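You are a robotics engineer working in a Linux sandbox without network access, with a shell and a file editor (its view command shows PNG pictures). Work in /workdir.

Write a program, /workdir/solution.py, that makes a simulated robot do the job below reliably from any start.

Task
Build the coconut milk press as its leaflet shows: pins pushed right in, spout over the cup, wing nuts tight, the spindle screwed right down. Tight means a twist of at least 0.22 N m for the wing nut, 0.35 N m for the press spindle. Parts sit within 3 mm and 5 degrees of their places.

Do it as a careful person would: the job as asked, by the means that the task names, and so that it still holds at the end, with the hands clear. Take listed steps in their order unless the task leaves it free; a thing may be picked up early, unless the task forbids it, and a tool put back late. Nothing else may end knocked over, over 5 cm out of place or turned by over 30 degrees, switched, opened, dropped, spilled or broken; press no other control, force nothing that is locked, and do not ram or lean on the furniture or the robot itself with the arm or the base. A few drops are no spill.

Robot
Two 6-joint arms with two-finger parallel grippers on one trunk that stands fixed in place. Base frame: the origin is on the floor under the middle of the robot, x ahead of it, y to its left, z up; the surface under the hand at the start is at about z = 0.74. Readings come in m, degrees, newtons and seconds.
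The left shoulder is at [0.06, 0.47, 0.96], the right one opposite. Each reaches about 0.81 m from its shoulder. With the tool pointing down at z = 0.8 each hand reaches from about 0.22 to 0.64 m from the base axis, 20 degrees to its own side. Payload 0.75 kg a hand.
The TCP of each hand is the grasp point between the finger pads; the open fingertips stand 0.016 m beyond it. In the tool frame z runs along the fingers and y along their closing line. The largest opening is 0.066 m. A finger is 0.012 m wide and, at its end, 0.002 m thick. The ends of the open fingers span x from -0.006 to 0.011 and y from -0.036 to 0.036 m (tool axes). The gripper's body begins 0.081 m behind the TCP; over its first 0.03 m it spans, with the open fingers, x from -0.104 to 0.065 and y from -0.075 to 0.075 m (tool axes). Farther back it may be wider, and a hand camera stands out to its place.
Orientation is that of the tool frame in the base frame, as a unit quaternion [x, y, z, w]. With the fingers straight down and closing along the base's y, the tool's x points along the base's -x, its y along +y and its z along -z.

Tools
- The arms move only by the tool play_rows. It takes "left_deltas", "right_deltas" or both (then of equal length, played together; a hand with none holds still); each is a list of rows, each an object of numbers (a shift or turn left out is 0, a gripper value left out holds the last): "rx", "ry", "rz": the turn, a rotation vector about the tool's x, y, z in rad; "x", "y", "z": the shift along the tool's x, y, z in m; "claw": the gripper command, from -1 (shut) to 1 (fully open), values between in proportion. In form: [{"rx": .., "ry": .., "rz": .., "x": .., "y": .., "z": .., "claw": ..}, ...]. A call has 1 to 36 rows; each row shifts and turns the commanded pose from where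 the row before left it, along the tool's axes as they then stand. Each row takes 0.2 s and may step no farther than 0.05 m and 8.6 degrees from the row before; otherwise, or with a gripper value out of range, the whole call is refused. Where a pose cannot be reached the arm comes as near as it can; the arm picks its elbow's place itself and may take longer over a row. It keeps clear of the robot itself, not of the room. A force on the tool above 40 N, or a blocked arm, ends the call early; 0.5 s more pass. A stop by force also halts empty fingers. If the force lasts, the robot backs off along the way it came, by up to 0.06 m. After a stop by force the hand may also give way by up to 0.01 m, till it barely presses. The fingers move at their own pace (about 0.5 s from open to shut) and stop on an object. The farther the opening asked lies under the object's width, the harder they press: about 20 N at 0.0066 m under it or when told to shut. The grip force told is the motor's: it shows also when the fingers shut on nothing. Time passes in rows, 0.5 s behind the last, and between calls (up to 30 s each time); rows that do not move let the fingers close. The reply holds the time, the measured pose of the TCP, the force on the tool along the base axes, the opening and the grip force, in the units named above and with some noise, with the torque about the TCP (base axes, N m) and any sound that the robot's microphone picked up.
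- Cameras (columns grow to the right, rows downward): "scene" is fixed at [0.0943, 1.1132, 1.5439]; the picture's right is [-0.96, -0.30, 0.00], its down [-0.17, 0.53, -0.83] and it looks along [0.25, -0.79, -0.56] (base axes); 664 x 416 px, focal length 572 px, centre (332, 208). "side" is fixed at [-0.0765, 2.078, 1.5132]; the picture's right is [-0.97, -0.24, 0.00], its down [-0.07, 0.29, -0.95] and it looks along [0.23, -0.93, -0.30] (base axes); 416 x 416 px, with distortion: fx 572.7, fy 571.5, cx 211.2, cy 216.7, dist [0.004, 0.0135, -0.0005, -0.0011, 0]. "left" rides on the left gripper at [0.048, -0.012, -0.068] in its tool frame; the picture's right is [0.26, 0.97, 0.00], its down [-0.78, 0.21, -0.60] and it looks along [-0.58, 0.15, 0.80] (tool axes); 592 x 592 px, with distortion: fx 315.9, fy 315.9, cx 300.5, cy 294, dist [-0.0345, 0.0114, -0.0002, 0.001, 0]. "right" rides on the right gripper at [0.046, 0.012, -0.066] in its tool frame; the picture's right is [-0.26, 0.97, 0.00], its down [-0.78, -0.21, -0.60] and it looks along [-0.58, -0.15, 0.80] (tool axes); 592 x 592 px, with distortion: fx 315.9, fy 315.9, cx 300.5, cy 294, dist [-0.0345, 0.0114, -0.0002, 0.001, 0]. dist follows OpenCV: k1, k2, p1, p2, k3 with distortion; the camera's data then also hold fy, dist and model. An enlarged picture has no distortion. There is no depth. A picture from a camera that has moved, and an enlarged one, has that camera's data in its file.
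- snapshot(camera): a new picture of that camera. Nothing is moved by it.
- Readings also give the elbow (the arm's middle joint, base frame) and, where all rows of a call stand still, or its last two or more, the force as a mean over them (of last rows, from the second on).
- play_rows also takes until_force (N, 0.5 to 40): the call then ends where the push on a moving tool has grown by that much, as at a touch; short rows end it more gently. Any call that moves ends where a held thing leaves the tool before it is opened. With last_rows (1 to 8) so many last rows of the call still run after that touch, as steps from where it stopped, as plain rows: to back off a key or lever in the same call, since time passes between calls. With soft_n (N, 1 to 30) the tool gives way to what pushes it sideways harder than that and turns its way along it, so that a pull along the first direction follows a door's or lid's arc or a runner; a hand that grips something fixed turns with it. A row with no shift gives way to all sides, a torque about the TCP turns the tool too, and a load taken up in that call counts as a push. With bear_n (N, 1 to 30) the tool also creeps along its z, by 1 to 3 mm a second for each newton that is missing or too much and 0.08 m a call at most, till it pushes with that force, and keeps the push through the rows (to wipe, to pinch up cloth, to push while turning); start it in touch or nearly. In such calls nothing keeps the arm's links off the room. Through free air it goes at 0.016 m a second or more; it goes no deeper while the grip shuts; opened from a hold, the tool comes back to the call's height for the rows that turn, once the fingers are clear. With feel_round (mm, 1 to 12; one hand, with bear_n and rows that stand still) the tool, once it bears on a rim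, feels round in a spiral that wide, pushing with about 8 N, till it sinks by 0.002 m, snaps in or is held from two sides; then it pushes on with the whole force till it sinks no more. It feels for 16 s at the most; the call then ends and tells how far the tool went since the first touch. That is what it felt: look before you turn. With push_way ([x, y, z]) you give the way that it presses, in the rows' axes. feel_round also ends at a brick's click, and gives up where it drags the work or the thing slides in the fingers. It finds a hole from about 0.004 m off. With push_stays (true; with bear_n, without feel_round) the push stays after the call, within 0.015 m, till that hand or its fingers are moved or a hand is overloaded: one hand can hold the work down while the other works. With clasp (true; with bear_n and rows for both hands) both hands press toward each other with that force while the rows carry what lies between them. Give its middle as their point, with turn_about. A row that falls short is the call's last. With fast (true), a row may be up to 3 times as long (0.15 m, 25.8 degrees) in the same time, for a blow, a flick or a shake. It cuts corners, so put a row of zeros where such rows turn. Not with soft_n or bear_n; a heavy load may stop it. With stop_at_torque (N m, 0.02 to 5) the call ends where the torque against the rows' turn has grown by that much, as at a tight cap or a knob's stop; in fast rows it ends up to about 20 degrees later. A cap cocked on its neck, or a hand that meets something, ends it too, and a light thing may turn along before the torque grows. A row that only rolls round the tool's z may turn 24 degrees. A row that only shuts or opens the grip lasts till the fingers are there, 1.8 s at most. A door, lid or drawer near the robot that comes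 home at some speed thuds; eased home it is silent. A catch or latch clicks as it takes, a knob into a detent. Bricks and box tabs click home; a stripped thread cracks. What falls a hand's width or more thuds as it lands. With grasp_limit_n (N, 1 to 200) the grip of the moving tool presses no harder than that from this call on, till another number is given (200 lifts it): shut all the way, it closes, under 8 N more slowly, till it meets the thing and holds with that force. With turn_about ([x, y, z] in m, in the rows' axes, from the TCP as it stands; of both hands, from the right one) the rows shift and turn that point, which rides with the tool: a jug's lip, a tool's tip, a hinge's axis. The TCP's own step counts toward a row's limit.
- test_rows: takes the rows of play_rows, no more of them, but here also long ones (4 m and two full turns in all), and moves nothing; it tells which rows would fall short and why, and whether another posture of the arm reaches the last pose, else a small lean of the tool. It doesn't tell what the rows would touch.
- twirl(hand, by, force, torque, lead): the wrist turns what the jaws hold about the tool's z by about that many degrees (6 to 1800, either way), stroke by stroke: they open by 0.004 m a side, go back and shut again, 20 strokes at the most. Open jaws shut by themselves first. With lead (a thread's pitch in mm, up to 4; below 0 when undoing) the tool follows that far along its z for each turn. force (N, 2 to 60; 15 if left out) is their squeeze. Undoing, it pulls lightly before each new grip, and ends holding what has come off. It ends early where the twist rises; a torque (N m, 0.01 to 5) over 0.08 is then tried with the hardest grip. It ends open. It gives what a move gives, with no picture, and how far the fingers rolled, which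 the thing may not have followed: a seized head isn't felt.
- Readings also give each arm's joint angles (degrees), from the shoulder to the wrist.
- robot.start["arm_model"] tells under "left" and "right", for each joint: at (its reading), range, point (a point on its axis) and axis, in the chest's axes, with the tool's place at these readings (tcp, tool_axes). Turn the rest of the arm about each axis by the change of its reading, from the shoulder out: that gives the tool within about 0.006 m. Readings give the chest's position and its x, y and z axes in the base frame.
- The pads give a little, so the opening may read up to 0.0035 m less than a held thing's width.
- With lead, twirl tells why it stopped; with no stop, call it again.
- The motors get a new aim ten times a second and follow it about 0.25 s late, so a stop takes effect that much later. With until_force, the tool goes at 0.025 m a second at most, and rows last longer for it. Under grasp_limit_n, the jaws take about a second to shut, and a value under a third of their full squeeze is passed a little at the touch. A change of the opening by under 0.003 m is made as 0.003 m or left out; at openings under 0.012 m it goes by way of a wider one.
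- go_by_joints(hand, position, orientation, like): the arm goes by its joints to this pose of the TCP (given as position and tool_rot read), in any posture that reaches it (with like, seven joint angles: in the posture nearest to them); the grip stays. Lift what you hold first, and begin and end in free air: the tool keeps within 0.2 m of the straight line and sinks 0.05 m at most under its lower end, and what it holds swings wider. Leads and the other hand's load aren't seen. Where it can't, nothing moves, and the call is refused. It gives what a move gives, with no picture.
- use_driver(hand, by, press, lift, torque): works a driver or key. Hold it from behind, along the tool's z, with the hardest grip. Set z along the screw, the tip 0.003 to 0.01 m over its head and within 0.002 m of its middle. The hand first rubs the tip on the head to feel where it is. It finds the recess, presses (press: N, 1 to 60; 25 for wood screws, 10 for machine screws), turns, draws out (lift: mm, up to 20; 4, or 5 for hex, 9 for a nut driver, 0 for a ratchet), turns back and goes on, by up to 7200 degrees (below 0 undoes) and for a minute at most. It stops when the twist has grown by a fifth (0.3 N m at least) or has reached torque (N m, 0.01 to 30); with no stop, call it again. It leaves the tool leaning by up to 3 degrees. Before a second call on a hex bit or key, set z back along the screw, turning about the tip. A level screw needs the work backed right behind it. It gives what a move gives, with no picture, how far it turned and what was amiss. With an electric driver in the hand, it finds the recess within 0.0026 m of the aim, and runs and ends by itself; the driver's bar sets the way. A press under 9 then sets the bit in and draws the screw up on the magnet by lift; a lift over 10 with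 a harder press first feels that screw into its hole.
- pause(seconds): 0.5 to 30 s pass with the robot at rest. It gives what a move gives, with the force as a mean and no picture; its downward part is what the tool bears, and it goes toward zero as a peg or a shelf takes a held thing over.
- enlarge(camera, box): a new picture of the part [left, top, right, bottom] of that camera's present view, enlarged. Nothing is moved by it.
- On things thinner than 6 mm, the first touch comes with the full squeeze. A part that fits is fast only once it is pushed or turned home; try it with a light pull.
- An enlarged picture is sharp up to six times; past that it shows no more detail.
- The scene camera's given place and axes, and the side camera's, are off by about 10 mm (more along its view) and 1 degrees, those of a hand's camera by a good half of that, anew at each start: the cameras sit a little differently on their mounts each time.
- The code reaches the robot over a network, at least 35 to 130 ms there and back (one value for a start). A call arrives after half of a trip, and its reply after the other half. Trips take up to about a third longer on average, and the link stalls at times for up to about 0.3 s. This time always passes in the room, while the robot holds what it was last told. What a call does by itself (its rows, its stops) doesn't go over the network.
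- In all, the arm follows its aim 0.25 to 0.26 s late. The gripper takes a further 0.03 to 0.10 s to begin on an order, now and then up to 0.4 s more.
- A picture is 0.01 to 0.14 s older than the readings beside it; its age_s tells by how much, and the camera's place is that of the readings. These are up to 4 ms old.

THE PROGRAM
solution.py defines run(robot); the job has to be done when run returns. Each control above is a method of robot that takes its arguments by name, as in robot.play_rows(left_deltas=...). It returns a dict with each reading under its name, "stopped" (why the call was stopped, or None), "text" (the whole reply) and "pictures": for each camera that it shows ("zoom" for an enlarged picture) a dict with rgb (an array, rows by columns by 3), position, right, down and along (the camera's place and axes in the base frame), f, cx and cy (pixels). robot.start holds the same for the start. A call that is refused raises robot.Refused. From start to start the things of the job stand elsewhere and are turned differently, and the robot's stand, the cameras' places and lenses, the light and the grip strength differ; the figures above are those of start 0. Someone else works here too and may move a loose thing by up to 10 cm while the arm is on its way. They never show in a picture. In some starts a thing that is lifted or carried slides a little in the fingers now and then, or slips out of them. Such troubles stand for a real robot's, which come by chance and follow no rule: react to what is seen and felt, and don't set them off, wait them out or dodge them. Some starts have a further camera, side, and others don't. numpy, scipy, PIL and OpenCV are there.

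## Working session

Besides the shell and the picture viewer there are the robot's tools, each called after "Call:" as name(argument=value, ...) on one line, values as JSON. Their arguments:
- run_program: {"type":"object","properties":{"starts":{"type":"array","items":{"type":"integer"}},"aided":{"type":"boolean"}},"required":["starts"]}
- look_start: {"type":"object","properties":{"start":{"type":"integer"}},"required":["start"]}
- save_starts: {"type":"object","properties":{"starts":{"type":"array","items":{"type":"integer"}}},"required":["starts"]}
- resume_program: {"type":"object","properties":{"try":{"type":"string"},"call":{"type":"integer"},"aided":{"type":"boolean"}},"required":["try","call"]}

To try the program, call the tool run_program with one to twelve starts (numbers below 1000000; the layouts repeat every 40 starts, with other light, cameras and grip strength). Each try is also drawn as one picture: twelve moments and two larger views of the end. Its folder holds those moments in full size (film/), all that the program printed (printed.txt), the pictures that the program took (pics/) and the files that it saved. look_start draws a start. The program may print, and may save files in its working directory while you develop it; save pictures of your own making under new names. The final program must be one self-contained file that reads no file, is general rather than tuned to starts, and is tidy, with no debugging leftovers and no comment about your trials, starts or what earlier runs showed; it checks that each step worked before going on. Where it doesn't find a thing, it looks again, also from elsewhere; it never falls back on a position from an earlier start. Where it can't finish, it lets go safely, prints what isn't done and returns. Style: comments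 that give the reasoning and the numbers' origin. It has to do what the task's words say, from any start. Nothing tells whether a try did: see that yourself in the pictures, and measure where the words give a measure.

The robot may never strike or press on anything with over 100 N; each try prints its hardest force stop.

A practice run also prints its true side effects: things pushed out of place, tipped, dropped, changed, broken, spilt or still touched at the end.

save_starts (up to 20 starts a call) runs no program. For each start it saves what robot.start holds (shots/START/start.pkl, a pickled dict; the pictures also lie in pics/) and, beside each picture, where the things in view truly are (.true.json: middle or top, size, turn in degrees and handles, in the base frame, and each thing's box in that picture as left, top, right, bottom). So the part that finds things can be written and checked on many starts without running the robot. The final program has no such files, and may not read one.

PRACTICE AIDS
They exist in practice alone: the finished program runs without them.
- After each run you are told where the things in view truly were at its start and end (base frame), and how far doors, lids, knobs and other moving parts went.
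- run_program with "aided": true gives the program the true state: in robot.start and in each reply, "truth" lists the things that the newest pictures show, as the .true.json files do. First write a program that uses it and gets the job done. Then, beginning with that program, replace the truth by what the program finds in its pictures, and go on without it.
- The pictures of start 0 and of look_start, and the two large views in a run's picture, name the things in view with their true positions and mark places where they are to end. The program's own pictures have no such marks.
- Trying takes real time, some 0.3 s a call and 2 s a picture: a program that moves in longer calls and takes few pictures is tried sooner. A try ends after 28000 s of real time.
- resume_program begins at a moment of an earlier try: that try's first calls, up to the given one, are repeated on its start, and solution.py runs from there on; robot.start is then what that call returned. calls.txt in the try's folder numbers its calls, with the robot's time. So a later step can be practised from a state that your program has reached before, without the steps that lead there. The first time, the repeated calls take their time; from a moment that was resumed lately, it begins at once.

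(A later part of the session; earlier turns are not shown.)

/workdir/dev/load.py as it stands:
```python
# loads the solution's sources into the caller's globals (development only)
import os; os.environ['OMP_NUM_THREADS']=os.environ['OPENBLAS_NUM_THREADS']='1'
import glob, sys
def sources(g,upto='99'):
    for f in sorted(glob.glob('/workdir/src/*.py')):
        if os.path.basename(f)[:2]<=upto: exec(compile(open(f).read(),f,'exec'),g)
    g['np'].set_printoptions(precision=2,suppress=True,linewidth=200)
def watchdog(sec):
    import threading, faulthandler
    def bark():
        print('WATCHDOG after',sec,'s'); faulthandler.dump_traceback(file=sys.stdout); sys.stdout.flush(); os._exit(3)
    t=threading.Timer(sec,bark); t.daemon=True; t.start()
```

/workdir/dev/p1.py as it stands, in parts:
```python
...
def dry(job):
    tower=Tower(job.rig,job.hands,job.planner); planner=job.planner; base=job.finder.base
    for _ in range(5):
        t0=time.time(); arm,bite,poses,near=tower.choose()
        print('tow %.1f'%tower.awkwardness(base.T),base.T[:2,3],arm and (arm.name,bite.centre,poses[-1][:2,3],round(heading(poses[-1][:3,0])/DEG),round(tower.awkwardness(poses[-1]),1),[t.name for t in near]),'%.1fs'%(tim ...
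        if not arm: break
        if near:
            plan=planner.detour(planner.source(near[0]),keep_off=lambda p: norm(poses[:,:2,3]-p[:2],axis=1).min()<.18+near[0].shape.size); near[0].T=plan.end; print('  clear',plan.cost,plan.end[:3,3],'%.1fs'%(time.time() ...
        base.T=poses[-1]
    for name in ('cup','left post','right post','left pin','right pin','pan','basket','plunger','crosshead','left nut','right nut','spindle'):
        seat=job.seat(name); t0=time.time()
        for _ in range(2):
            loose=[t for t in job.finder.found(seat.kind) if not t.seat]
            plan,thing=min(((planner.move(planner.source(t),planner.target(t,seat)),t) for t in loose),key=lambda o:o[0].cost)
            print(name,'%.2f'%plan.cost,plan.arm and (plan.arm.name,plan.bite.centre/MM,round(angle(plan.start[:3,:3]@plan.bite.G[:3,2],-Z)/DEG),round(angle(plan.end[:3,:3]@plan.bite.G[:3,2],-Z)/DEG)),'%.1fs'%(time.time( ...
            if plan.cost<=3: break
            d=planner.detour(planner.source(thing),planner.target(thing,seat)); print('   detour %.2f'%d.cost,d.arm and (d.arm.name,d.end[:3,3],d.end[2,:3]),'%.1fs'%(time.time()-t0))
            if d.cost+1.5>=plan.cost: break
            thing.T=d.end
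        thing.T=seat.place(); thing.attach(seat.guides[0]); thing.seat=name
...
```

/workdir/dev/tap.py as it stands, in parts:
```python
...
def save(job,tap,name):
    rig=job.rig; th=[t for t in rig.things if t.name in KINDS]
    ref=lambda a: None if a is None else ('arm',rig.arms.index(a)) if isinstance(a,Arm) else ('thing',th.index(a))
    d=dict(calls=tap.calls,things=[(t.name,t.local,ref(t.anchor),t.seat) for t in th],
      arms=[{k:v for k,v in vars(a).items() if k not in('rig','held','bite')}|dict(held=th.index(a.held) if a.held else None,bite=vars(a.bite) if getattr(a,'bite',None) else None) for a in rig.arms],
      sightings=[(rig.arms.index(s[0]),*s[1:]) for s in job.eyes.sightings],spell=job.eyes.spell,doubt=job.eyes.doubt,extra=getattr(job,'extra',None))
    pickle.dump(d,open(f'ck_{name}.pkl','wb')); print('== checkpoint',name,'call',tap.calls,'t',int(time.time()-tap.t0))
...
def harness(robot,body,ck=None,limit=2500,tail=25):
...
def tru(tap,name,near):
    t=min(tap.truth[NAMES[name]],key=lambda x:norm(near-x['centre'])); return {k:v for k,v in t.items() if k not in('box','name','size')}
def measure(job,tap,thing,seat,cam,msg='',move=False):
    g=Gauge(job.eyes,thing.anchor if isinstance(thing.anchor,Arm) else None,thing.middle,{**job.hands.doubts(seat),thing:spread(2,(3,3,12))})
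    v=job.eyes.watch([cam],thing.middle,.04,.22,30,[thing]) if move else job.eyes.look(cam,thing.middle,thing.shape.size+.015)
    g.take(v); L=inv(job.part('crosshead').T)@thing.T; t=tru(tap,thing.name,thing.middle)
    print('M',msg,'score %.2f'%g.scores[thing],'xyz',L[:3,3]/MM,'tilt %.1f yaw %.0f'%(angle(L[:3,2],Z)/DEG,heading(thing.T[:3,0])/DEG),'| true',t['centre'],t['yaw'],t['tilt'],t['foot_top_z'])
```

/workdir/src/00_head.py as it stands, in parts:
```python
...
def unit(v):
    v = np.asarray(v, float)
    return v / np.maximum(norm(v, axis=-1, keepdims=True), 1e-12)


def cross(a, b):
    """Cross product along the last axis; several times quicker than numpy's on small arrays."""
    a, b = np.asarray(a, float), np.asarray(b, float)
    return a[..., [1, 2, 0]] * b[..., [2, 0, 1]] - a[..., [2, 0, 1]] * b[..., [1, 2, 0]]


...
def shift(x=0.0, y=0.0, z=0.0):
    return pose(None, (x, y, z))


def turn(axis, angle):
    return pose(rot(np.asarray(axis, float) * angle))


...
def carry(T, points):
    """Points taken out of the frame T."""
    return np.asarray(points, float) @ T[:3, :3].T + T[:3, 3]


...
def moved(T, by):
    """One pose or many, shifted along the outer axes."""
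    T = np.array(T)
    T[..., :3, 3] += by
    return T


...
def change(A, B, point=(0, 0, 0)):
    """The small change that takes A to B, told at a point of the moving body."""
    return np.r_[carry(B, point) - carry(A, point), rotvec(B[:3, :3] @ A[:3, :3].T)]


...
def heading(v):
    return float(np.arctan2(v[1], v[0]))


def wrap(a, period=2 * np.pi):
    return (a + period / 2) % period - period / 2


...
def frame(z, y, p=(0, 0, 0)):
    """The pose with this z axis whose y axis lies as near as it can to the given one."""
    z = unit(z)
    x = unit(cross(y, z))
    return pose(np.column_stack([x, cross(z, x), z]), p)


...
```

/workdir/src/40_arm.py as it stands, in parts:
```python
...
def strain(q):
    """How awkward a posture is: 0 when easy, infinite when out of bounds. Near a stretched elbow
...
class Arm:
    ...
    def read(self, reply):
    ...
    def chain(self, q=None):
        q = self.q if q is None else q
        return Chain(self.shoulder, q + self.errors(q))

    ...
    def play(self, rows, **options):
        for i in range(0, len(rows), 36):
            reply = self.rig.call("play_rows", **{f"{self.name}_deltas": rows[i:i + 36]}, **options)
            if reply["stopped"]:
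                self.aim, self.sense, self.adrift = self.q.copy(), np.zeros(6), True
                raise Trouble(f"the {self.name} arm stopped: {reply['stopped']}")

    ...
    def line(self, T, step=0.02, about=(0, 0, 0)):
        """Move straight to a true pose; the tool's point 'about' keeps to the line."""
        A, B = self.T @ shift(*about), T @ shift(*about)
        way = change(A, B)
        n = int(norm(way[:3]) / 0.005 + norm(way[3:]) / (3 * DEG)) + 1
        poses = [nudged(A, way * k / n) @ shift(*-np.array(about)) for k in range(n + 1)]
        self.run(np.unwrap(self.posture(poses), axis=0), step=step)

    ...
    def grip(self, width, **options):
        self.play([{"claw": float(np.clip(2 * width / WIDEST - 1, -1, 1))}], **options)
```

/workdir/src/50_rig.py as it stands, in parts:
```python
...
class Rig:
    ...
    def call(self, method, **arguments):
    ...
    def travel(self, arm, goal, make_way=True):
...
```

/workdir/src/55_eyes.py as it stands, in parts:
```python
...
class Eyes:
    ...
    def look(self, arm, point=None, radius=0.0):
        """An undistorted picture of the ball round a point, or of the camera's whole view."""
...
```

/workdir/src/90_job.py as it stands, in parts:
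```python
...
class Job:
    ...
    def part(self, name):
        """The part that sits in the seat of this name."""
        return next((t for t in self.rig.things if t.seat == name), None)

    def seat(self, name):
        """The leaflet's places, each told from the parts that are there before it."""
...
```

```bash
cd /workdir; cat > solution.py <<'E'
import sys; sys.path.append('/workdir/dev')
from tap import *
def body(job,tap):
    h=job.hands; rig=job.rig; cam,arm=rig.arms; nut=job.part('left nut'); seat=job.seat('left nut')
    cam,arm=arm,cam
    def posture(lean,up):
        c=carry(nut.T,[0,0,.017]); out=unit((c-arm.shoulder)*[1,1,0])
        z=-Z*np.cos(lean)+out*np.sin(lean)
        return arm.posture(frame(z,cross(Z,out),c+up*Z)@shift(z=(8-TIP)*MM))
    for lean in np.arange(0,30,2.5)*DEG:
        q=posture(lean,.022); q[5]=0; print(lean/DEG,strain(q),q/DEG)
        if strain(q)<.6: break
    def entry(q):
        q=q.copy(); q[5]=0; y=heading(arm.chain(q).T[:3,1])
        return -20*DEG+wrap(y-heading(nut.T[:3,1])+20*DEG+np.pi/2,np.pi)-np.pi/2
    q[5]=entry(q); print('entry',q[5]/DEG)
    arm.grip(.026); rig.travel(arm,q)
    def roll(to,step,**o):
        n=int(np.ceil(abs(to-arm.aim[5])/step)); d=(to-arm.aim[5])/n; arm.aim=arm.aim.copy(); arm.aim[5]=to
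        r=rig.call('play_rows',**{arm.name+'_deltas':[{'rz':float(d)}]*n},**o)
        print('   roll to %.0f at %.1f'%(to/DEG,arm.q[5]/DEG),arm.moment,arm.force,r['stopped']); return r
    for k in range(16):
        measure(job,tap,nut,seat,arm,'k%d'%k)
        hi,lo=posture(lean,.022),posture(lean,0); hi[5]=lo[5]=entry(lo); print('   entry %.0f'%(lo[5]/DEG))
        roll(hi[5],23*DEG)
        arm.line(arm.chain(lo).T,step=.008); print('   low',change(arm.T,arm.chain(lo).T)/np.repeat([MM,DEG],3),arm.moment)
        r=roll(120*DEG,7*DEG,stop_at_torque=.1)
        if r['stopped'] or 'torque' in r['text'].split('time_s')[0]: print(r['text']); break
        roll(108*DEG,23*DEG)
        arm.line(moved(arm.T,.022*Z)); nut.T=nut.T@turn(Z,-wrap(heading(nut.T[:3,1])-heading(arm.T[:3,1])+12*DEG-49*DEG,np.pi))
        save(job,tap,'k%d'%k)
def run(robot): harness(robot,body,'/workdir/runs/027_start5/ck_end.pkl',tail=1)
E
```

```text
(no output)
```

Call:
resume_program(try="027_start5", call=507, aided=true)

```text
start 5: the program ran to its end; ended at 829 s after 7 calls; force stops 0; side effects: none; picture: runs/028_start5/film.png
truly, at the start (base frame, m): press base middle [0.492, -0.052, 0.768], turned -96.0 degrees; white milk cup middle [0.542, 0.278, 0.767], turned -159.0 degrees; drip pan middle [0.404, 0.172, 0.763], turned -83.0 degrees; press basket middle [0.462, 0.386, 0.777], turned 94.0 degrees; press plunger middle [0.627, 0.154, 0.784], turned 14.0 degrees; press post middle [0.58, -0.283, 0.831], turned -105.0 degrees; locking pin middle [0.349, -0.2, 0.755], turned -22.0 degrees; press post middle [0.564, -0.341, 0.831], turned -105.0 degrees; locking pin middle [0.376, -0.291, 0.755], turned -105.0 degrees; press crosshead middle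 [0.471, -0.342, 0.761], turned -105.0 degrees; wing nut middle [0.316, -0.391, 0.756], turned 179.0 degrees; wing nut middle [0.389, -0.425, 0.756], turned -7.0 degrees; press spindle middle [0.599, -0.484, 0.754], turned -156.0 degrees; press frame board middle [0.461, -0.339, 0.765], turned -105.0 degrees; press basket board middle [0.456, 0.229, 0.744], turned -83.0 degrees
truly, at the end (base frame, m): press base middle [0.35, -0.027, 0.768], turned -100.0 degrees; white milk cup middle [0.29, -0.018, 0.771], turned 175.0 degrees; drip pan middle [0.368, -0.03, 0.803], turned -100.0 degrees; press basket middle [0.381, -0.033, 0.832], turned -111.0 degrees; press plunger middle [0.38, -0.033, 0.837], turned 33.0 degrees; press post middle [0.368, -0.111, 0.835], turned -100.0 degrees; locking pin middle [0.357, -0.109, 0.768], turned -100.0 degrees; press post middle [0.395, 0.047, 0.835], turned -100.0 degrees; locking pin middle [0.384, 0.049, 0.767], turned -100.0 degrees; press crosshead middle [0.381, -0.033, 0.903], turned 80.0 degrees; wing nut middle [0.316, -0.391, 0.756], turned 179.0 degrees; wing nut middle [0.395, 0.047, 0.925], turned 96.0 degrees; press spindle middle [0.599, -0.484, 0.754], turned -156.0 degrees; press basket board middle [0.456, 0.229, 0.744], turned -83.0 degrees; press frame board middle [0.461, -0.339, 0.765], turned -105.0 degrees; press leaflet middle [0.8, -0.08, 0.873], turned -87.0 degrees
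== checkpoint end call 514 t 10
```

```bash
cd /workdir; grep -v 'settle\|^     doubt\|^      v' runs/028_start5/log.txt
```

```text
0.0 0.30358352632686925 [-50.69  40.38  47.28  -2.6   91.41   0.  ]
entry -149.5588840523727
M k0 score 0.78 xyz [ -0.18 -78.88  23.73] tilt 2.0 yaw 96 | true [0.395, 0.047, 0.925] 96.0 0 [0.913, 0.936]
   entry -150
   roll to -150 at -149.7 [-0.03 -0.1  -0.11] [-7.5  9.4 -2.5] None
   low [-2.62 -1.28 -0.7   0.12  0.35 -0.01] [ 0.06  0.09 -0.04]
Traceback (most recent call last):
  File "solution.py", line 27, in body
    r=roll(120*DEG,7*DEG,stop_at_torque=.1)
  File "solution.py", line 20, in roll
    r=rig.call('play_rows',**{arm.name+'_deltas':[{'rz':float(d)}]*n},**o)
  File "/workdir/dev/tap.py", line 21, in tcall
    s.calls+=1; r=call(m,**a); s.note(r); s.last=r; s.data.append((s.calls,m,[(x.aim.copy(),x.q.copy(),x.force,x.moment) for x in rig.arms])); return r
                  ~~~~^^^^^^^
  File "/workdir/src/50_rig.py", line 20, in call
    raise Trouble(f"{method} was refused: {refusal}") from None
tap.Trouble: play_rows was refused: the rows must be a list of 1 to 36 entries
== checkpoint end call 514 t 10
```

```bash
cd /workdir; sed -i 's/return -20\*DEG+wrap(y-heading(nut.T\[:3,1\])+20\*DEG+np.pi\/2,np.pi)-np.pi\/2/return -25*DEG+wrap(y-heading(nut.T[:3,1])+25*DEG,np.pi)/; s/n=int(np.ceil(abs(to-arm.aim\[5\])\/step));/n=max(1,int(np.ceil(abs(to-arm.aim[5])\/step)));/' solution.py; grep -n 'wrap\|n=max' solution.py
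```

```text
15:        return -25*DEG+wrap(y-heading(nut.T[:3,1])+25*DEG,np.pi)
19:        n=max(1,int(np.ceil(abs(to-arm.aim[5])/step))); d=(to-arm.aim[5])/n; arm.aim=arm.aim.copy(); arm.aim[5]=to
30:        arm.line(moved(arm.T,.022*Z)); nut.T=nut.T@turn(Z,-wrap(heading(nut.T[:3,1])-heading(arm.T[:3,1])+12*DEG-49*DEG,np.pi))
```

Call:
resume_program(try="027_start5", call=507, aided=true)

```text
start 5: the program ran to its end; ended at 1031 s after 79 calls; force stops 0; side effects: press nut1 is still touched; picture: runs/029_start5/film.png
truly, at the start (base frame, m): press base middle [0.492, -0.052, 0.768], turned -96.0 degrees; white milk cup middle [0.542, 0.278, 0.767], turned -159.0 degrees; drip pan middle [0.404, 0.172, 0.763], turned -83.0 degrees; press basket middle [0.462, 0.386, 0.777], turned 94.0 degrees; press plunger middle [0.627, 0.154, 0.784], turned 14.0 degrees; press post middle [0.58, -0.283, 0.831], turned -105.0 degrees; locking pin middle [0.349, -0.2, 0.755], turned -22.0 degrees; press post middle [0.564, -0.341, 0.831], turned -105.0 degrees; locking pin middle [0.376, -0.291, 0.755], turned -105.0 degrees; press crosshead middle [0.471, -0.342, 0.761], turned -105.0 degrees; wing nut middle [0.316, -0.391, 0.756], turned 179.0 degrees; wing nut middle [0.389, -0.425, 0.756], turned -7.0 degrees; press spindle middle [0.599, -0.484, 0.754], turned -156.0 degrees; press frame board middle [0.461, -0.339, 0.765], turned -105.0 degrees; press basket board middle [0.456, 0.229, 0.744], turned -83.0 degrees
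truly, at the end (base frame, m): press base middle [0.35, -0.027, 0.768], turned -100.0 degrees; white milk cup middle [0.29, -0.018, 0.771], turned 175.0 degrees; drip pan middle [0.368, -0.03, 0.803], turned -100.0 degrees; press basket middle [0.381, -0.033, 0.832], turned -111.0 degrees; press plunger middle [0.38, -0.033, 0.837], turned 33.0 degrees; press post middle [0.366, -0.111, 0.835], turned -100.0 degrees; locking pin middle [0.357, -0.109, 0.768], turned -98.0 degrees; press post middle [0.395, 0.047, 0.835], turned -102.0 degrees; locking pin middle [0.384, 0.049, 0.768], turned -102.0 degrees; press crosshead middle [0.38, -0.032, 0.903], turned 79.0 degrees; wing nut middle [0.316, -0.391, 0.756], turned 179.0 degrees; wing nut middle [0.395, 0.047, 0.917], turned 92.0 degrees; press spindle middle [0.599, -0.484, 0.754], turned -156.0 degrees; press basket board middle [0.456, 0.229, 0.744], turned -83.0 degrees; press frame board middle [0.461, -0.339, 0.765], turned -105.0 degrees; press leaflet middle [0.8, -0.08, 0.873], turned -87.0 degrees
== checkpoint end call 586 t 343
```

```bash
cd /workdir; grep -v 'settle\|^     doubt\|^      v' runs/029_start5/log.txt
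```

```text
0.0 0.30358352632686925 [-50.69  40.38  47.28  -2.6   91.41   0.  ]
entry 30.44111594762736
M k0 score 0.72 xyz [  0.35 -81.1   25.79] tilt 2.2 yaw 96 | true [0.395, 0.047, 0.925] 96.0 0 [0.913, 0.936]
   entry 30
   roll to 30 at 30.2 [-0.07 -0.09  0.03] [-7.4  9.4 -3.1] None
   low [-1.44 -1.34  0.23 -0.14  0.27 -0.06] [ 0.04  0.08 -0.08]
   roll to 120 at 119.8 [0.07 0.08 0.1 ] [ 6.4 -6.6  1.5] None
   roll to 108 at 109.0 [-0.08 -0.07 -0.06] [ 3.9 -4.5 -1.5] None
== checkpoint k0 call 516 t 19
M k1 score 0.76 xyz [ -0.03 -80.5   23.66] tilt 2.0 yaw 58 | true [0.395, 0.046, 0.925] 58.0 0 [0.913, 0.936]
   entry -112
   roll to -112 at -110.5 [ 0.03 -0.02 -0.06] [ 6.3 -8.7  1.6] None
   low [-0.5   0.72 -0.82  0.13  0.37  0.52] [ 0.07  0.02 -0.05]
   roll to 120 at 119.7 [0.11 0.08 0.11] [0.7 0.  0.6] None
   roll to 108 at 108.8 [ 0.06  0.06 -0.07] [ 2.2 -2.7  0.5] None
== checkpoint k1 call 522 t 46
M k2 score 0.75 xyz [  0.03 -80.49  23.11] tilt 1.6 yaw 57 | true [0.395, 0.047, 0.924] -123.0 0 [0.913, 0.936]
   entry -111
   roll to -111 at -109.2 [ 0.07  0.06 -0.08] [ 2.6 -4.6  0.2] None
   low [-0.54  0.55 -1.18  0.02  0.02  0.44] [ 0.09  0.03 -0.06]
   roll to 120 at 120.0 [0.05 0.07 0.15] [ 5.5 -8.1  1.3] None
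   roll to 108 at 109.2 [ 0.04  0.01 -0.07] [ 1.7 -1.2 -0.5] None
== checkpoint k2 call 528 t 69
M k3 score 0.76 xyz [  0.19 -80.39  22.34] tilt 1.7 yaw 58 | true [0.395, 0.047, 0.924] 58.0 0 [0.912, 0.935]
   entry -112
   roll to -112 at -110.5 [-0.06 -0.01 -0.06] [ 2.7 -4.5 -1. ] None
   low [-0.32 -0.61 -1.18  0.05  0.17  0.71] [-0.01 -0.04 -0.11]
   roll to 120 at 119.6 [0.03 0.06 0.1 ] [-3.3  3.2 -0.5] None
   roll to 108 at 108.7 [-0.07 -0.03 -0.08] [-2.2  3.  -0.6] None
== checkpoint k3 call 534 t 95
M k4 score 0.73 xyz [ -0.06 -80.41  21.81] tilt 1.8 yaw 58 | true [0.395, 0.047, 0.923] -122.0 0 [0.911, 0.934]
   entry -111
   roll to -111 at -110.5 [ 0.03  0.04 -0.08] [ 4.8 -6.6  0. ] None
   low [ 0.21  0.92 -0.74  0.09  0.08  0.42] [ 0.1   0.03 -0.1 ]
   roll to 120 at 119.8 [ 0.   -0.02  0.13] [ 2.6 -4.3  1.1] None
   roll to 108 at 108.8 [ 0.01  0.1  -0.09] [ 4.4 -6.2  1.8] None
== checkpoint k4 call 540 t 120
M k5 score 0.76 xyz [  0.05 -80.39  21.09] tilt 1.7 yaw 58 | true [0.395, 0.047, 0.922] 59.0 0 [0.911, 0.934]
   entry -112
   roll to -112 at -110.7 [ 0.11  0.06 -0.07] [ 6.8 -7.   0.6] None
   low [-0.81 -1.42  2.26 -0.38 -0.04  0.07] [-0.06 -0.07 -0.08]
   roll to 120 at 119.5 [-0.03 -0.02  0.11] [-3.   4.2 -1.2] None
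   roll to 108 at 108.8 [-0.11 -0.06 -0.09] [-2.8  3.7 -1.8] None
== checkpoint k5 call 546 t 144
M k6 score 0.73 xyz [ -0.11 -80.34  20.5 ] tilt 1.7 yaw 57 | true [0.395, 0.047, 0.922] -122.0 0 [0.91, 0.933]
   entry -111
   roll to -111 at -109.7 [-0.07 -0.03 -0.05] [-2.8  2.2 -2.8] None
   low [-1.32  0.76 -0.78  0.22  0.33  0.41] [ 0.06  0.03 -0.12]
   roll to 120 at 119.7 [0.08 0.07 0.1 ] [-0.6  0.2  0.6] None
   roll to 108 at 108.9 [ 0.04  0.   -0.11] [ 1.2 -2.3  1.7] None
== checkpoint k6 call 552 t 172
M k7 score 0.77 xyz [ -0.08 -80.26  19.88] tilt 1.5 yaw 58 | true [0.395, 0.047, 0.921] 58.0 0 [0.91, 0.933]
   entry -111
   roll to -111 at -110.6 [ 0.02  0.06 -0.03] [-0.7  0.  -2. ] None
   low [-1.41 -0.   -0.12  0.19  0.28  0.1 ] [ 0.1   0.01 -0.1 ]
   roll to 120 at 119.7 [0.13 0.06 0.11] [-1.9  0.7  0.3] None
   roll to 108 at 108.7 [-0.09  0.01 -0.08] [-5.5  6.6 -2.2] None
== checkpoint k7 call 558 t 199
M k8 score 0.74 xyz [ -0.18 -80.    19.1 ] tilt 1.6 yaw 57 | true [0.395, 0.047, 0.92] -123.0 0 [0.909, 0.932]
   entry -111
   roll to -111 at -109.2 [-0.04 -0.08 -0.09] [ 3.9 -3.7 -0.7] None
   low [-1.25  0.84 -2.74  0.26  0.35  0.22] [ 0.12  0.05 -0.07]
   roll to 120 at 119.6 [0.01 0.02 0.13] [-0.6  0.9  0.5] None
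   roll to 108 at 108.9 [-0.06  0.   -0.06] [-4.5  4.8 -0.1] None
== checkpoint k8 call 564 t 227
M k9 score 0.76 xyz [ -0.15 -80.23  18.62] tilt 1.6 yaw 58 | true [0.395, 0.047, 0.92] 58.0 0 [0.908, 0.931]
   entry -111
   roll to -111 at -110.0 [ 0.   -0.02 -0.06] [ 2.2 -2.7 -0.9] None
   low [-1.36  0.47  0.55  0.22  0.18  0.47] [ 0.09  0.   -0.09]
   roll to 120 at 119.8 [ 0.   -0.07  0.1 ] [ 1.7 -2.9  0.5] None
   roll to 108 at 108.9 [ 0.   -0.02 -0.06] [ 2.7 -4.3 -0.6] None
== checkpoint k9 call 570 t 255
M k10 score 0.74 xyz [ -0.24 -80.1   18.05] tilt 1.6 yaw 58 | true [0.395, 0.047, 0.919] -122.0 0 [0.908, 0.931]
   entry -111
   roll to -111 at -110.4 [ 0.04  0.04 -0.11] [ 3.9 -3.4 -1.1] None
   low [-0.34  1.13 -2.27  0.18  0.3   0.47] [ 0.1  -0.04 -0.05]
   roll to 120 at 119.7 [-0.05 -0.01  0.14] [-4.6  4.  -2.7] None
   roll to 108 at 109.1 [ 0.07  0.02 -0.08] [-1.5  0.6 -0.8] None
== checkpoint k10 call 576 t 283
M k11 score 0.73 xyz [ -0.21 -79.94  17.21] tilt 1.5 yaw 57 | true [0.395, 0.047, 0.919] 57.0 0 [0.907, 0.93]
   entry -111
   roll to -111 at -109.4 [ 0.03  0.09 -0.1 ] [ 4.5 -6.  -0.4] None
   low [-1.24 -0.69  0.39  0.03  0.28  0.43] [ 0.06  0.03 -0.07]
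   roll to 120 at 119.7 [0.02 0.   0.13] [ 3.  -2.7  1.9] None
   roll to 108 at 108.9 [-0.03  0.03 -0.06] [ 1.6 -3.   2.2] None
== checkpoint k11 call 582 t 315
M k12 score 0.72 xyz [ -0.25 -79.88  16.6 ] tilt 1.6 yaw 57 | true [0.395, 0.047, 0.918] -123.0 0 [0.906, 0.93]
   entry -111
   roll to -111 at -109.4 [ 0.05  0.04 -0.05] [ 4.6 -5.2 -0.2] None
   low [-0.96  1.42 -1.26  0.08  0.34  0.31] [ 0.04  0.08 -0.06]
   roll to 120 at 86.2 [ 0.   -0.06 -0.07] [-2.6  2.8 -1.3] stopped in row 29 (left hand): the torque grew by the amount asked; the commanded pose is now the measured one
time_s: 1031.1
left_position: [0.3913, 0.0461, 0.9338]
left_tool_rot: [0.93, 0.367, -0.02, 0.016]
left_contact_force: [-2.6, 2.8, -1.3]
left_moment: [0.0, -0.06, -0.07]
left_grip_width: 0.0256
left_grasp_force: 0.0
left_joint angles: [51.0, 39.0, 0.0, 55.3, 2.7, 84.6, -86.2]
left_elbow: [0.2079, 0.287, 1.156]
right_position: [0.3312, -0.4724, 1.1008]
right_tool_rot: [-0.023, 0.988, 0.003, 0.149]
right_contact_force: [-0.3, 0.7, 0.4]
right_moment: [0.04, -0.01, -0.01]
right_grip_width: 0.0515
right_grasp_force: 0.0
right_joint angles: [-1.3, -27.4, 0.0, 110.1, 1.1, 80.2, -4.0]
right_elbow: [-0.025, -0.468, 1.2539]
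left joints allow a turn about the tool's z of: [90.0, -260.0]
chest position: [-0.0001, 0.0, 0.96]
chest axes: [[1.0, 0.0, 0.0], [0.0, 1.0, 0.0], [0.0, 0.0, 1.0]]
stopped in row 29 (left hand): the torque grew by the amount asked; the commanded pose is now the measured one
== checkpoint end call 586 t 343
```

```bash
cd /workdir; cat > solution.py <<'E'
import sys; sys.path.append('/workdir/dev')
from tap import *
def body(job,tap):
    h=job.hands; rig=job.rig; arm,cam=rig.arms; nut=job.part('left nut'); seat=job.seat('left nut')
    arm.aim=arm.q.copy(); T0=arm.T
    for k in range(40):
        arm.aim[5]+=2*DEG
        r=rig.call('play_rows',left_deltas=[{'rz':2*DEG},{},{},{}])
        if k%4==3: job.eyes.look(arm,nut.middle,.04); t=tru(tap,'wing nut',nut.middle)
        print('aim %.1f q %.1f'%(arm.aim[5]/DEG,arm.q[5]/DEG),arm.moment,arm.force,change(T0,arm.T)[:3]/MM,r['stopped'],(t['yaw'],t['centre']) if k%4==3 else '',[l for l in r['text'].split('\n') if 'ound' in l or 'heard' in l or 'crack' in l])
        if k==0: print([k for k in r if k.startswith('left')])
        if r['stopped'] or arm.moment[2]>2.5: break
def run(robot): harness(robot,body,'/workdir/runs/029_start5/ck_end.pkl',tail=1)
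E
```

```text
(no output)
```

Call:
resume_program(try="029_start5", call=586, aided=true)

```text
start 5: the program ran to its end; ended at 1089 s after 50 calls; force stops 0; side effects: press nut1 is still touched; picture: runs/030_start5/film.png
truly, at the start (base frame, m): press base middle [0.492, -0.052, 0.768], turned -96.0 degrees; white milk cup middle [0.542, 0.278, 0.767], turned -159.0 degrees; drip pan middle [0.404, 0.172, 0.763], turned -83.0 degrees; press basket middle [0.462, 0.386, 0.777], turned 94.0 degrees; press plunger middle [0.627, 0.154, 0.784], turned 14.0 degrees; press post middle [0.58, -0.283, 0.831], turned -105.0 degrees; locking pin middle [0.349, -0.2, 0.755], turned -22.0 degrees; press post middle [0.564, -0.341, 0.831], turned -105.0 degrees; locking pin middle [0.376, -0.291, 0.755], turned -105.0 degrees; press crosshead middle [0.471, -0.342, 0.761], turned -105.0 degrees; wing nut middle [0.316, -0.391, 0.756], turned 179.0 degrees; wing nut middle [0.389, -0.425, 0.756], turned -7.0 degrees; press spindle middle [0.599, -0.484, 0.754], turned -156.0 degrees; press frame board middle [0.461, -0.339, 0.765], turned -105.0 degrees; press basket board middle [0.456, 0.229, 0.744], turned -83.0 degrees
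truly, at the end (base frame, m): press base middle [0.35, -0.027, 0.768], turned -100.0 degrees; white milk cup middle [0.29, -0.018, 0.771], turned 175.0 degrees; drip pan middle [0.368, -0.03, 0.803], turned -100.0 degrees; press basket middle [0.381, -0.033, 0.832], turned -111.0 degrees; press plunger middle [0.38, -0.033, 0.837], turned 33.0 degrees; press post middle [0.366, -0.111, 0.835], turned -100.0 degrees; locking pin middle [0.356, -0.109, 0.768], turned -98.0 degrees; press post middle [0.395, 0.047, 0.835], turned -103.0 degrees; press crosshead middle [0.38, -0.032, 0.903], turned 78.0 degrees; wing nut middle [0.316, -0.391, 0.756], turned 179.0 degrees; wing nut middle [0.396, 0.047, 0.917], turned 24.0 degrees; press spindle middle [0.599, -0.484, 0.754], turned -156.0 degrees; press basket board middle [0.456, 0.229, 0.744], turned -83.0 degrees; press frame board middle [0.461, -0.339, 0.765], turned -105.0 degrees; press leaflet middle [0.8, -0.08, 0.873], turned -87.0 degrees
== checkpoint end call 636 t 191
```

```bash
cd /workdir; grep -v 'settle\|^     doubt\|^      v' runs/030_start5/log.txt
```

```text
aim 88.2 q 87.1 [0.08 0.09 0.14] [ 3.41 -5.    2.98] [ 0.59 -0.5  -0.3 ] None  []
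['left_position', 'left_tool_rot', 'left_contact_force', 'left_mean force', 'left_moment', 'left_grip_width', 'left_grasp_force', 'left_joint angles', 'left_elbow', "left joints allow a turn about the tool's z of"]
aim 90.2 q 88.9 [-0.12 -0.02  0.31] [ 0.02 -1.38  0.76] [ 0.1  -0.31 -0.31] None  []
aim 92.2 q 90.9 [-0.06 -0.03  0.32] [-4.31  3.75 -0.87] [-0.19 -0.01 -0.41] None  []
aim 94.2 q 92.9 [-0.15 -0.07  0.38] [-1.8   1.02  0.54] [ 0.56  0.55 -0.28] None (87.0, [0.395, 0.047, 0.917]) []
aim 96.2 q 94.5 [0.22 0.11 0.41] [ 3.5  -5.27  4.04] [ 0.2   0.01 -0.39] None  []
aim 98.2 q 96.5 [-0.16 -0.05  0.43] [-4.8   4.16 -0.01] [-0.09  0.31 -0.38] None  []
aim 100.2 q 98.6 [0.1  0.02 0.48] [ 1.79 -3.93  2.24] [ 0.11  0.19 -0.39] None  []
aim 102.2 q 100.5 [0.16 0.09 0.55] [ 3.15 -4.18  2.78] [ 1.11  0.7  -0.21] None (80.0, [0.395, 0.047, 0.917]) []
aim 104.2 q 102.2 [0.25 0.08 0.56] [ 3.32 -5.27  4.41] [ 0.3   0.3  -0.38] None  []
aim 106.2 q 104.4 [-0.17 -0.01  0.6 ] [-5.76  5.78 -0.11] [-0.11  0.53 -0.17] None  []
aim 108.2 q 106.1 [0.07 0.02 0.69] [-2.36  0.93 -0.05] [ 0.19  0.42 -0.16] None  []
aim 110.2 q 108.5 [0.24 0.06 0.75] [ 2.06 -4.36  2.88] [ 1.28  0.81 -0.2 ] None (72.0, [0.395, 0.047, 0.917]) []
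aim 112.2 q 110.2 [0.27 0.07 0.62] [ 3.41 -6.18  4.75] [ 0.67  0.23 -0.39] None  []
aim 114.2 q 112.0 [-0.04 -0.03  0.8 ] [-5.1   4.18 -2.6 ] [ 0.28  0.75 -0.38] None  []
aim 116.2 q 113.7 [0.12 0.07 0.87] [-1.12 -0.11  0.73] [ 0.57  0.63 -0.39] None  []
aim 118.2 q 116.0 [0.2  0.06 0.92] [ 2.87 -5.38  3.82] [ 1.52  0.85 -0.11] None (66.0, [0.396, 0.047, 0.917]) []
aim 120.2 q 117.6 [0.19 0.05 0.98] [ 2.84 -5.12  4.02] [ 0.86  0.51 -0.4 ] None  []
aim 122.2 q 119.7 [0.19 0.02 1.  ] [ 1.47 -3.72  3.01] [ 0.88  0.53 -0.41] None  []
aim 124.2 q 121.7 [-0.02 -0.09  1.04] [-6.02  4.9  -3.59] [ 0.49  0.82 -0.32] None  []
aim 126.2 q 123.7 [0.17 0.01 1.05] [-1.96  0.42  0.6 ] [ 1.42  1.   -0.15] None (59.0, [0.395, 0.047, 0.917]) []
aim 128.2 q 125.4 [ 0.02 -0.11  1.11] [-3.13  0.63 -0.99] [ 0.59  0.94 -0.44] None  []
aim 130.2 q 127.3 [ 0.09 -0.14  1.22] [-2.62  0.17 -0.58] [ 0.59  0.94 -0.44] None  []
aim 132.2 q 129.3 [-0.03  0.16  1.16] [ 2.67 -5.96  4.12] [ 1.07  0.73 -0.44] None  []
aim 134.2 q 131.4 [ 0.03 -0.13  1.31] [-5.95  4.18 -3.48] [ 1.41  1.51 -0.02] None (52.0, [0.395, 0.047, 0.917]) []
aim 136.2 q 133.1 [-0.03  0.19  1.36] [-1.32 -1.09  1.24] [ 1.05  0.95 -0.43] None  []
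aim 138.2 q 134.8 [0.01 0.23 1.3 ] [ 3.28 -6.2   4.99] [ 1.28  1.2  -0.25] None  []
aim 140.2 q 136.8 [-0.05  0.08  1.44] [-5.15  3.14 -2.51] [ 0.98  1.52 -0.25] None  []
aim 142.2 q 139.0 [0.   0.2  1.51] [ 3.53 -6.53  4.59] [ 2.25  1.47 -0.12] None (45.0, [0.396, 0.047, 0.917]) []
aim 144.2 q 140.5 [-0.09  0.04  1.5 ] [-4.45  2.26 -2.  ] [ 1.18  1.6  -0.23] None  []
aim 146.2 q 142.5 [ 0.14 -0.23  1.68] [ 1.9  -5.24  3.83] [ 1.37  1.61 -0.23] None  []
aim 148.2 q 144.3 [-0.03  0.02  1.65] [-2.23 -0.79 -0.1 ] [ 1.37  1.7  -0.23] None  []
aim 150.2 q 146.8 [0.06 0.17 1.63] [-1.67 -1.5   1.09] [ 2.43  1.56 -0.04] None (38.0, [0.396, 0.047, 0.917]) []
aim 152.2 q 148.2 [-0.07  0.06  1.62] [-4.52  1.72 -1.91] [ 1.36  1.52 -0.23] None  []
aim 154.2 q 150.2 [0.   0.22 1.69] [-0.68 -2.31  1.84] [ 1.69  1.4  -0.27] None  []
aim 156.2 q 152.0 [-0.07 -0.01  1.73] [-7.78  5.73 -3.85] [ 1.57  1.63 -0.22] None  []
aim 158.2 q 154.1 [0.06 0.18 1.75] [-0.71 -2.71  1.78] [ 3.1   1.52 -0.02] None (31.0, [0.396, 0.047, 0.917]) []
aim 160.2 q 156.0 [0.11 0.16 1.84] [-0.76 -2.4   1.83] [ 2.16  1.51 -0.16] None  []
aim 162.2 q 157.8 [0.06 0.2  1.8 ] [-0.46 -2.53  2.01] [ 2.26  1.52 -0.16] None  []
aim 164.2 q 159.8 [0.08 0.15 1.91] [-0.5  -2.96  1.86] [ 2.37  1.59 -0.14] None  []
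aim 166.2 q 161.9 [0.09 0.18 1.89] [-0.53 -3.31  2.3 ] [ 3.49  1.82 -0.15] None (24.0, [0.396, 0.047, 0.917]) []
== checkpoint end call 636 t 191
```

```bash
cd /workdir
python - <<'E'
import pickle,sys
sys.path.append('/workdir/dev')
import re
print(open('/workdir/runs/024_start5/log.txt').read()[:1500])
E
grep -n "print(" src/*.py | cut -c1-150
```

```text
left pin plan 1.31 ('right', array([  0.,   0., -13.]), 40, 40) 0.5s
   v0 hover 0.78 [-1.77  1.11 -1.56  0.11  0.15 -0.41]
   settle 0.909101048985811
   settle 0.8996173637970064 [-0.68  0.31  0.5  -0.05 -0.12  0.05]
   width 13.3 of 14.3 [-0.56  0.72  0.46 -0.21 -0.15  0.43]
      v1 right pin 0.72 share 0.54 [ 1.34 -0.26  0.93 -0.23 -0.46 -0.21]
      v2 right base 0.76 share 0.11 [-1.12  1.21  1.41 -0.05 -0.17 -0.05]
      v2 right pin 0.68 share 0.54 [ 0.27 -0.1  -0.02  0.5  -0.11 -0.17]
     doubt 0.52 [-0.66  0.66  0.36]
      v3 left base 0.67 share 0.24 [ 0.14  0.23  0.08 -0.16  0.13 -0.08]
      v3 left pin 0.62 share 0.70 [-0.37  1.36  0.02 -0.29  0.26  0.12]
     doubt 0.32 [0.14 0.8  0.58]
   lined up, doubt 0.32 [-1.13  2.28  1.08 -1.05  0.02  0.74]
   brace [56.69 94.23 23.85] [-0.29 -0.5  -0.82]
   braced [ 0.26 -1.69  0.92  0.31 -1.34 -1.32] [-2.3  0.8 25.4]
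      F 0 miss along 33.4 [0.44 0.23] [ 0.14 -0.04 -0.13] [-2.  -5.7  1.5]
      F 0 miss along 28.7 [ 1.11 -0.91] [-0.41  0.01  0.09] [-3.2 -9.8  1.9]
      F 2 miss along 27.9 [ 0.5  -0.37] [-0.05  0.15  0.03] [-5.  -7.7  2.2]
      F 2 miss along 27.6 [ 0.21 -0.5 ] [ 0.02  0.27 -0.18] [-0.5  7.  -3.8]
      F 5 miss along 26.4 [ 0.33 -0.15] [-0.15  0.54 -0.3 ] [-8.4 -7.9  1.3]
      F 5 miss along 26.3 [ 0.32 -0.18] [-0.14  0.55 -0.27] [-8.5 -8.6  2.5]
      F 8 miss along 24.5 [ 0.46 -0.06] [0.34 0.7  0.02] [-9.9 -6.1 -0.1]
      F 8 miss along 23.6 [ 0.76 -0.37] [ 0.36  0.62 -0.29] [-4.9 13.1 -4.9]

src/55_eyes.py:197:            print('      v%d %s %s %.2f share %.2f' % (view.n, view.arm.name, thing.name, score, fit.share), change(prior.T, fit.T,
src/55_eyes.py:228:            print('     doubt %.2f' % (doubt / MM), direction)
src/60_find.py:56:                print('first', fit.score)
src/60_find.py:77:        print(arm.name, 'score %.2f' % fit.score, change(prior.T, fit.T, BASE.shape.middle) / np.repeat([MM, DEG], 3))
src/60_find.py:204:                print(kind.name, '%.1fs' % (time.time() - t0), [(round(float(f.merit), 2), (carry(f.T, kind.shape.middle) * 1e3).as
src/60_find.py:215:                print('  close', kind.name, round(fit.merit, 2))
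src/75_hands.py:28:        print('   v%d hover %.2f' % (view.n, fit.merit), off / np.repeat([MM, DEG], 3))
src/75_hands.py:38:        print('   settle', arm.settle(G @ shift(z=-0.022), within=1.2 * MM, slack=G[:3, 2], tries=4) / MM)
src/75_hands.py:40:        print('   settle', arm.settle(G, within=1.2 * MM, tries=2) / MM, change(arm.T, G) / np.repeat([MM, DEG], 3))
src/75_hands.py:44:        print('   width %.1f of %.1f' % (arm.width / MM, bite.width), change(arm.T, G) / np.repeat([MM, DEG], 3))
src/75_hands.py:110:        print('   lined up, doubt %.2f' % (doubt / MM), change(thing.T, moved(seat.place() @ variant, -way * (seat.depth + gap)), 
src/75_hands.py:132:            print('   no brace')
src/75_hands.py:135:        print('   brace', carry(inv(base.T), T[i, :3, 3]) / MM, T[i, :3, 2])
src/75_hands.py:142:            print('   braced', change(T[i], arm.T, tip) / np.repeat([MM, DEG], 3), arm.force)
src/75_hands.py:160:            print('      F %.0f miss along %.1f' % (force, m[:3] @ way / MM), across @ m[:3] / MM, m[3:] / DEG, arm.force)
src/75_hands.py:213:        print('   inspect', thing.name, 'score %.2f doubt %.2f' % (gauge.scores[thing], doubt / MM), off / np.repeat([MM, DEG], 3)
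src/80_tow.py:83:                print('   behind', behind / MM, arm.force, arm.T[2, 3] - end[2, 3])
src/90_job.py:54:        print('   put down %.2f' % fit.merit, change(thing.T, fit.T) / np.repeat([MM, DEG], 3))
src/90_job.py:62:            print('tow', tower.awkwardness(self.finder.base.T), arm and (arm.name, bite.centre, poses[-1][:2, 3], tower.awkwardness(p
src/90_job.py:83:            print(seat.name, 'plan %.2f' % plan.cost, plan.arm and (plan.arm.name, plan.bite.centre / MM, round(angle(plan.start[:3, 
src/90_job.py:86:                print('   detour %.2f' % detour.cost, detour.arm and (detour.arm.name, detour.end[:3, 3], detour.end[2, :3]), '%.1fs'
```

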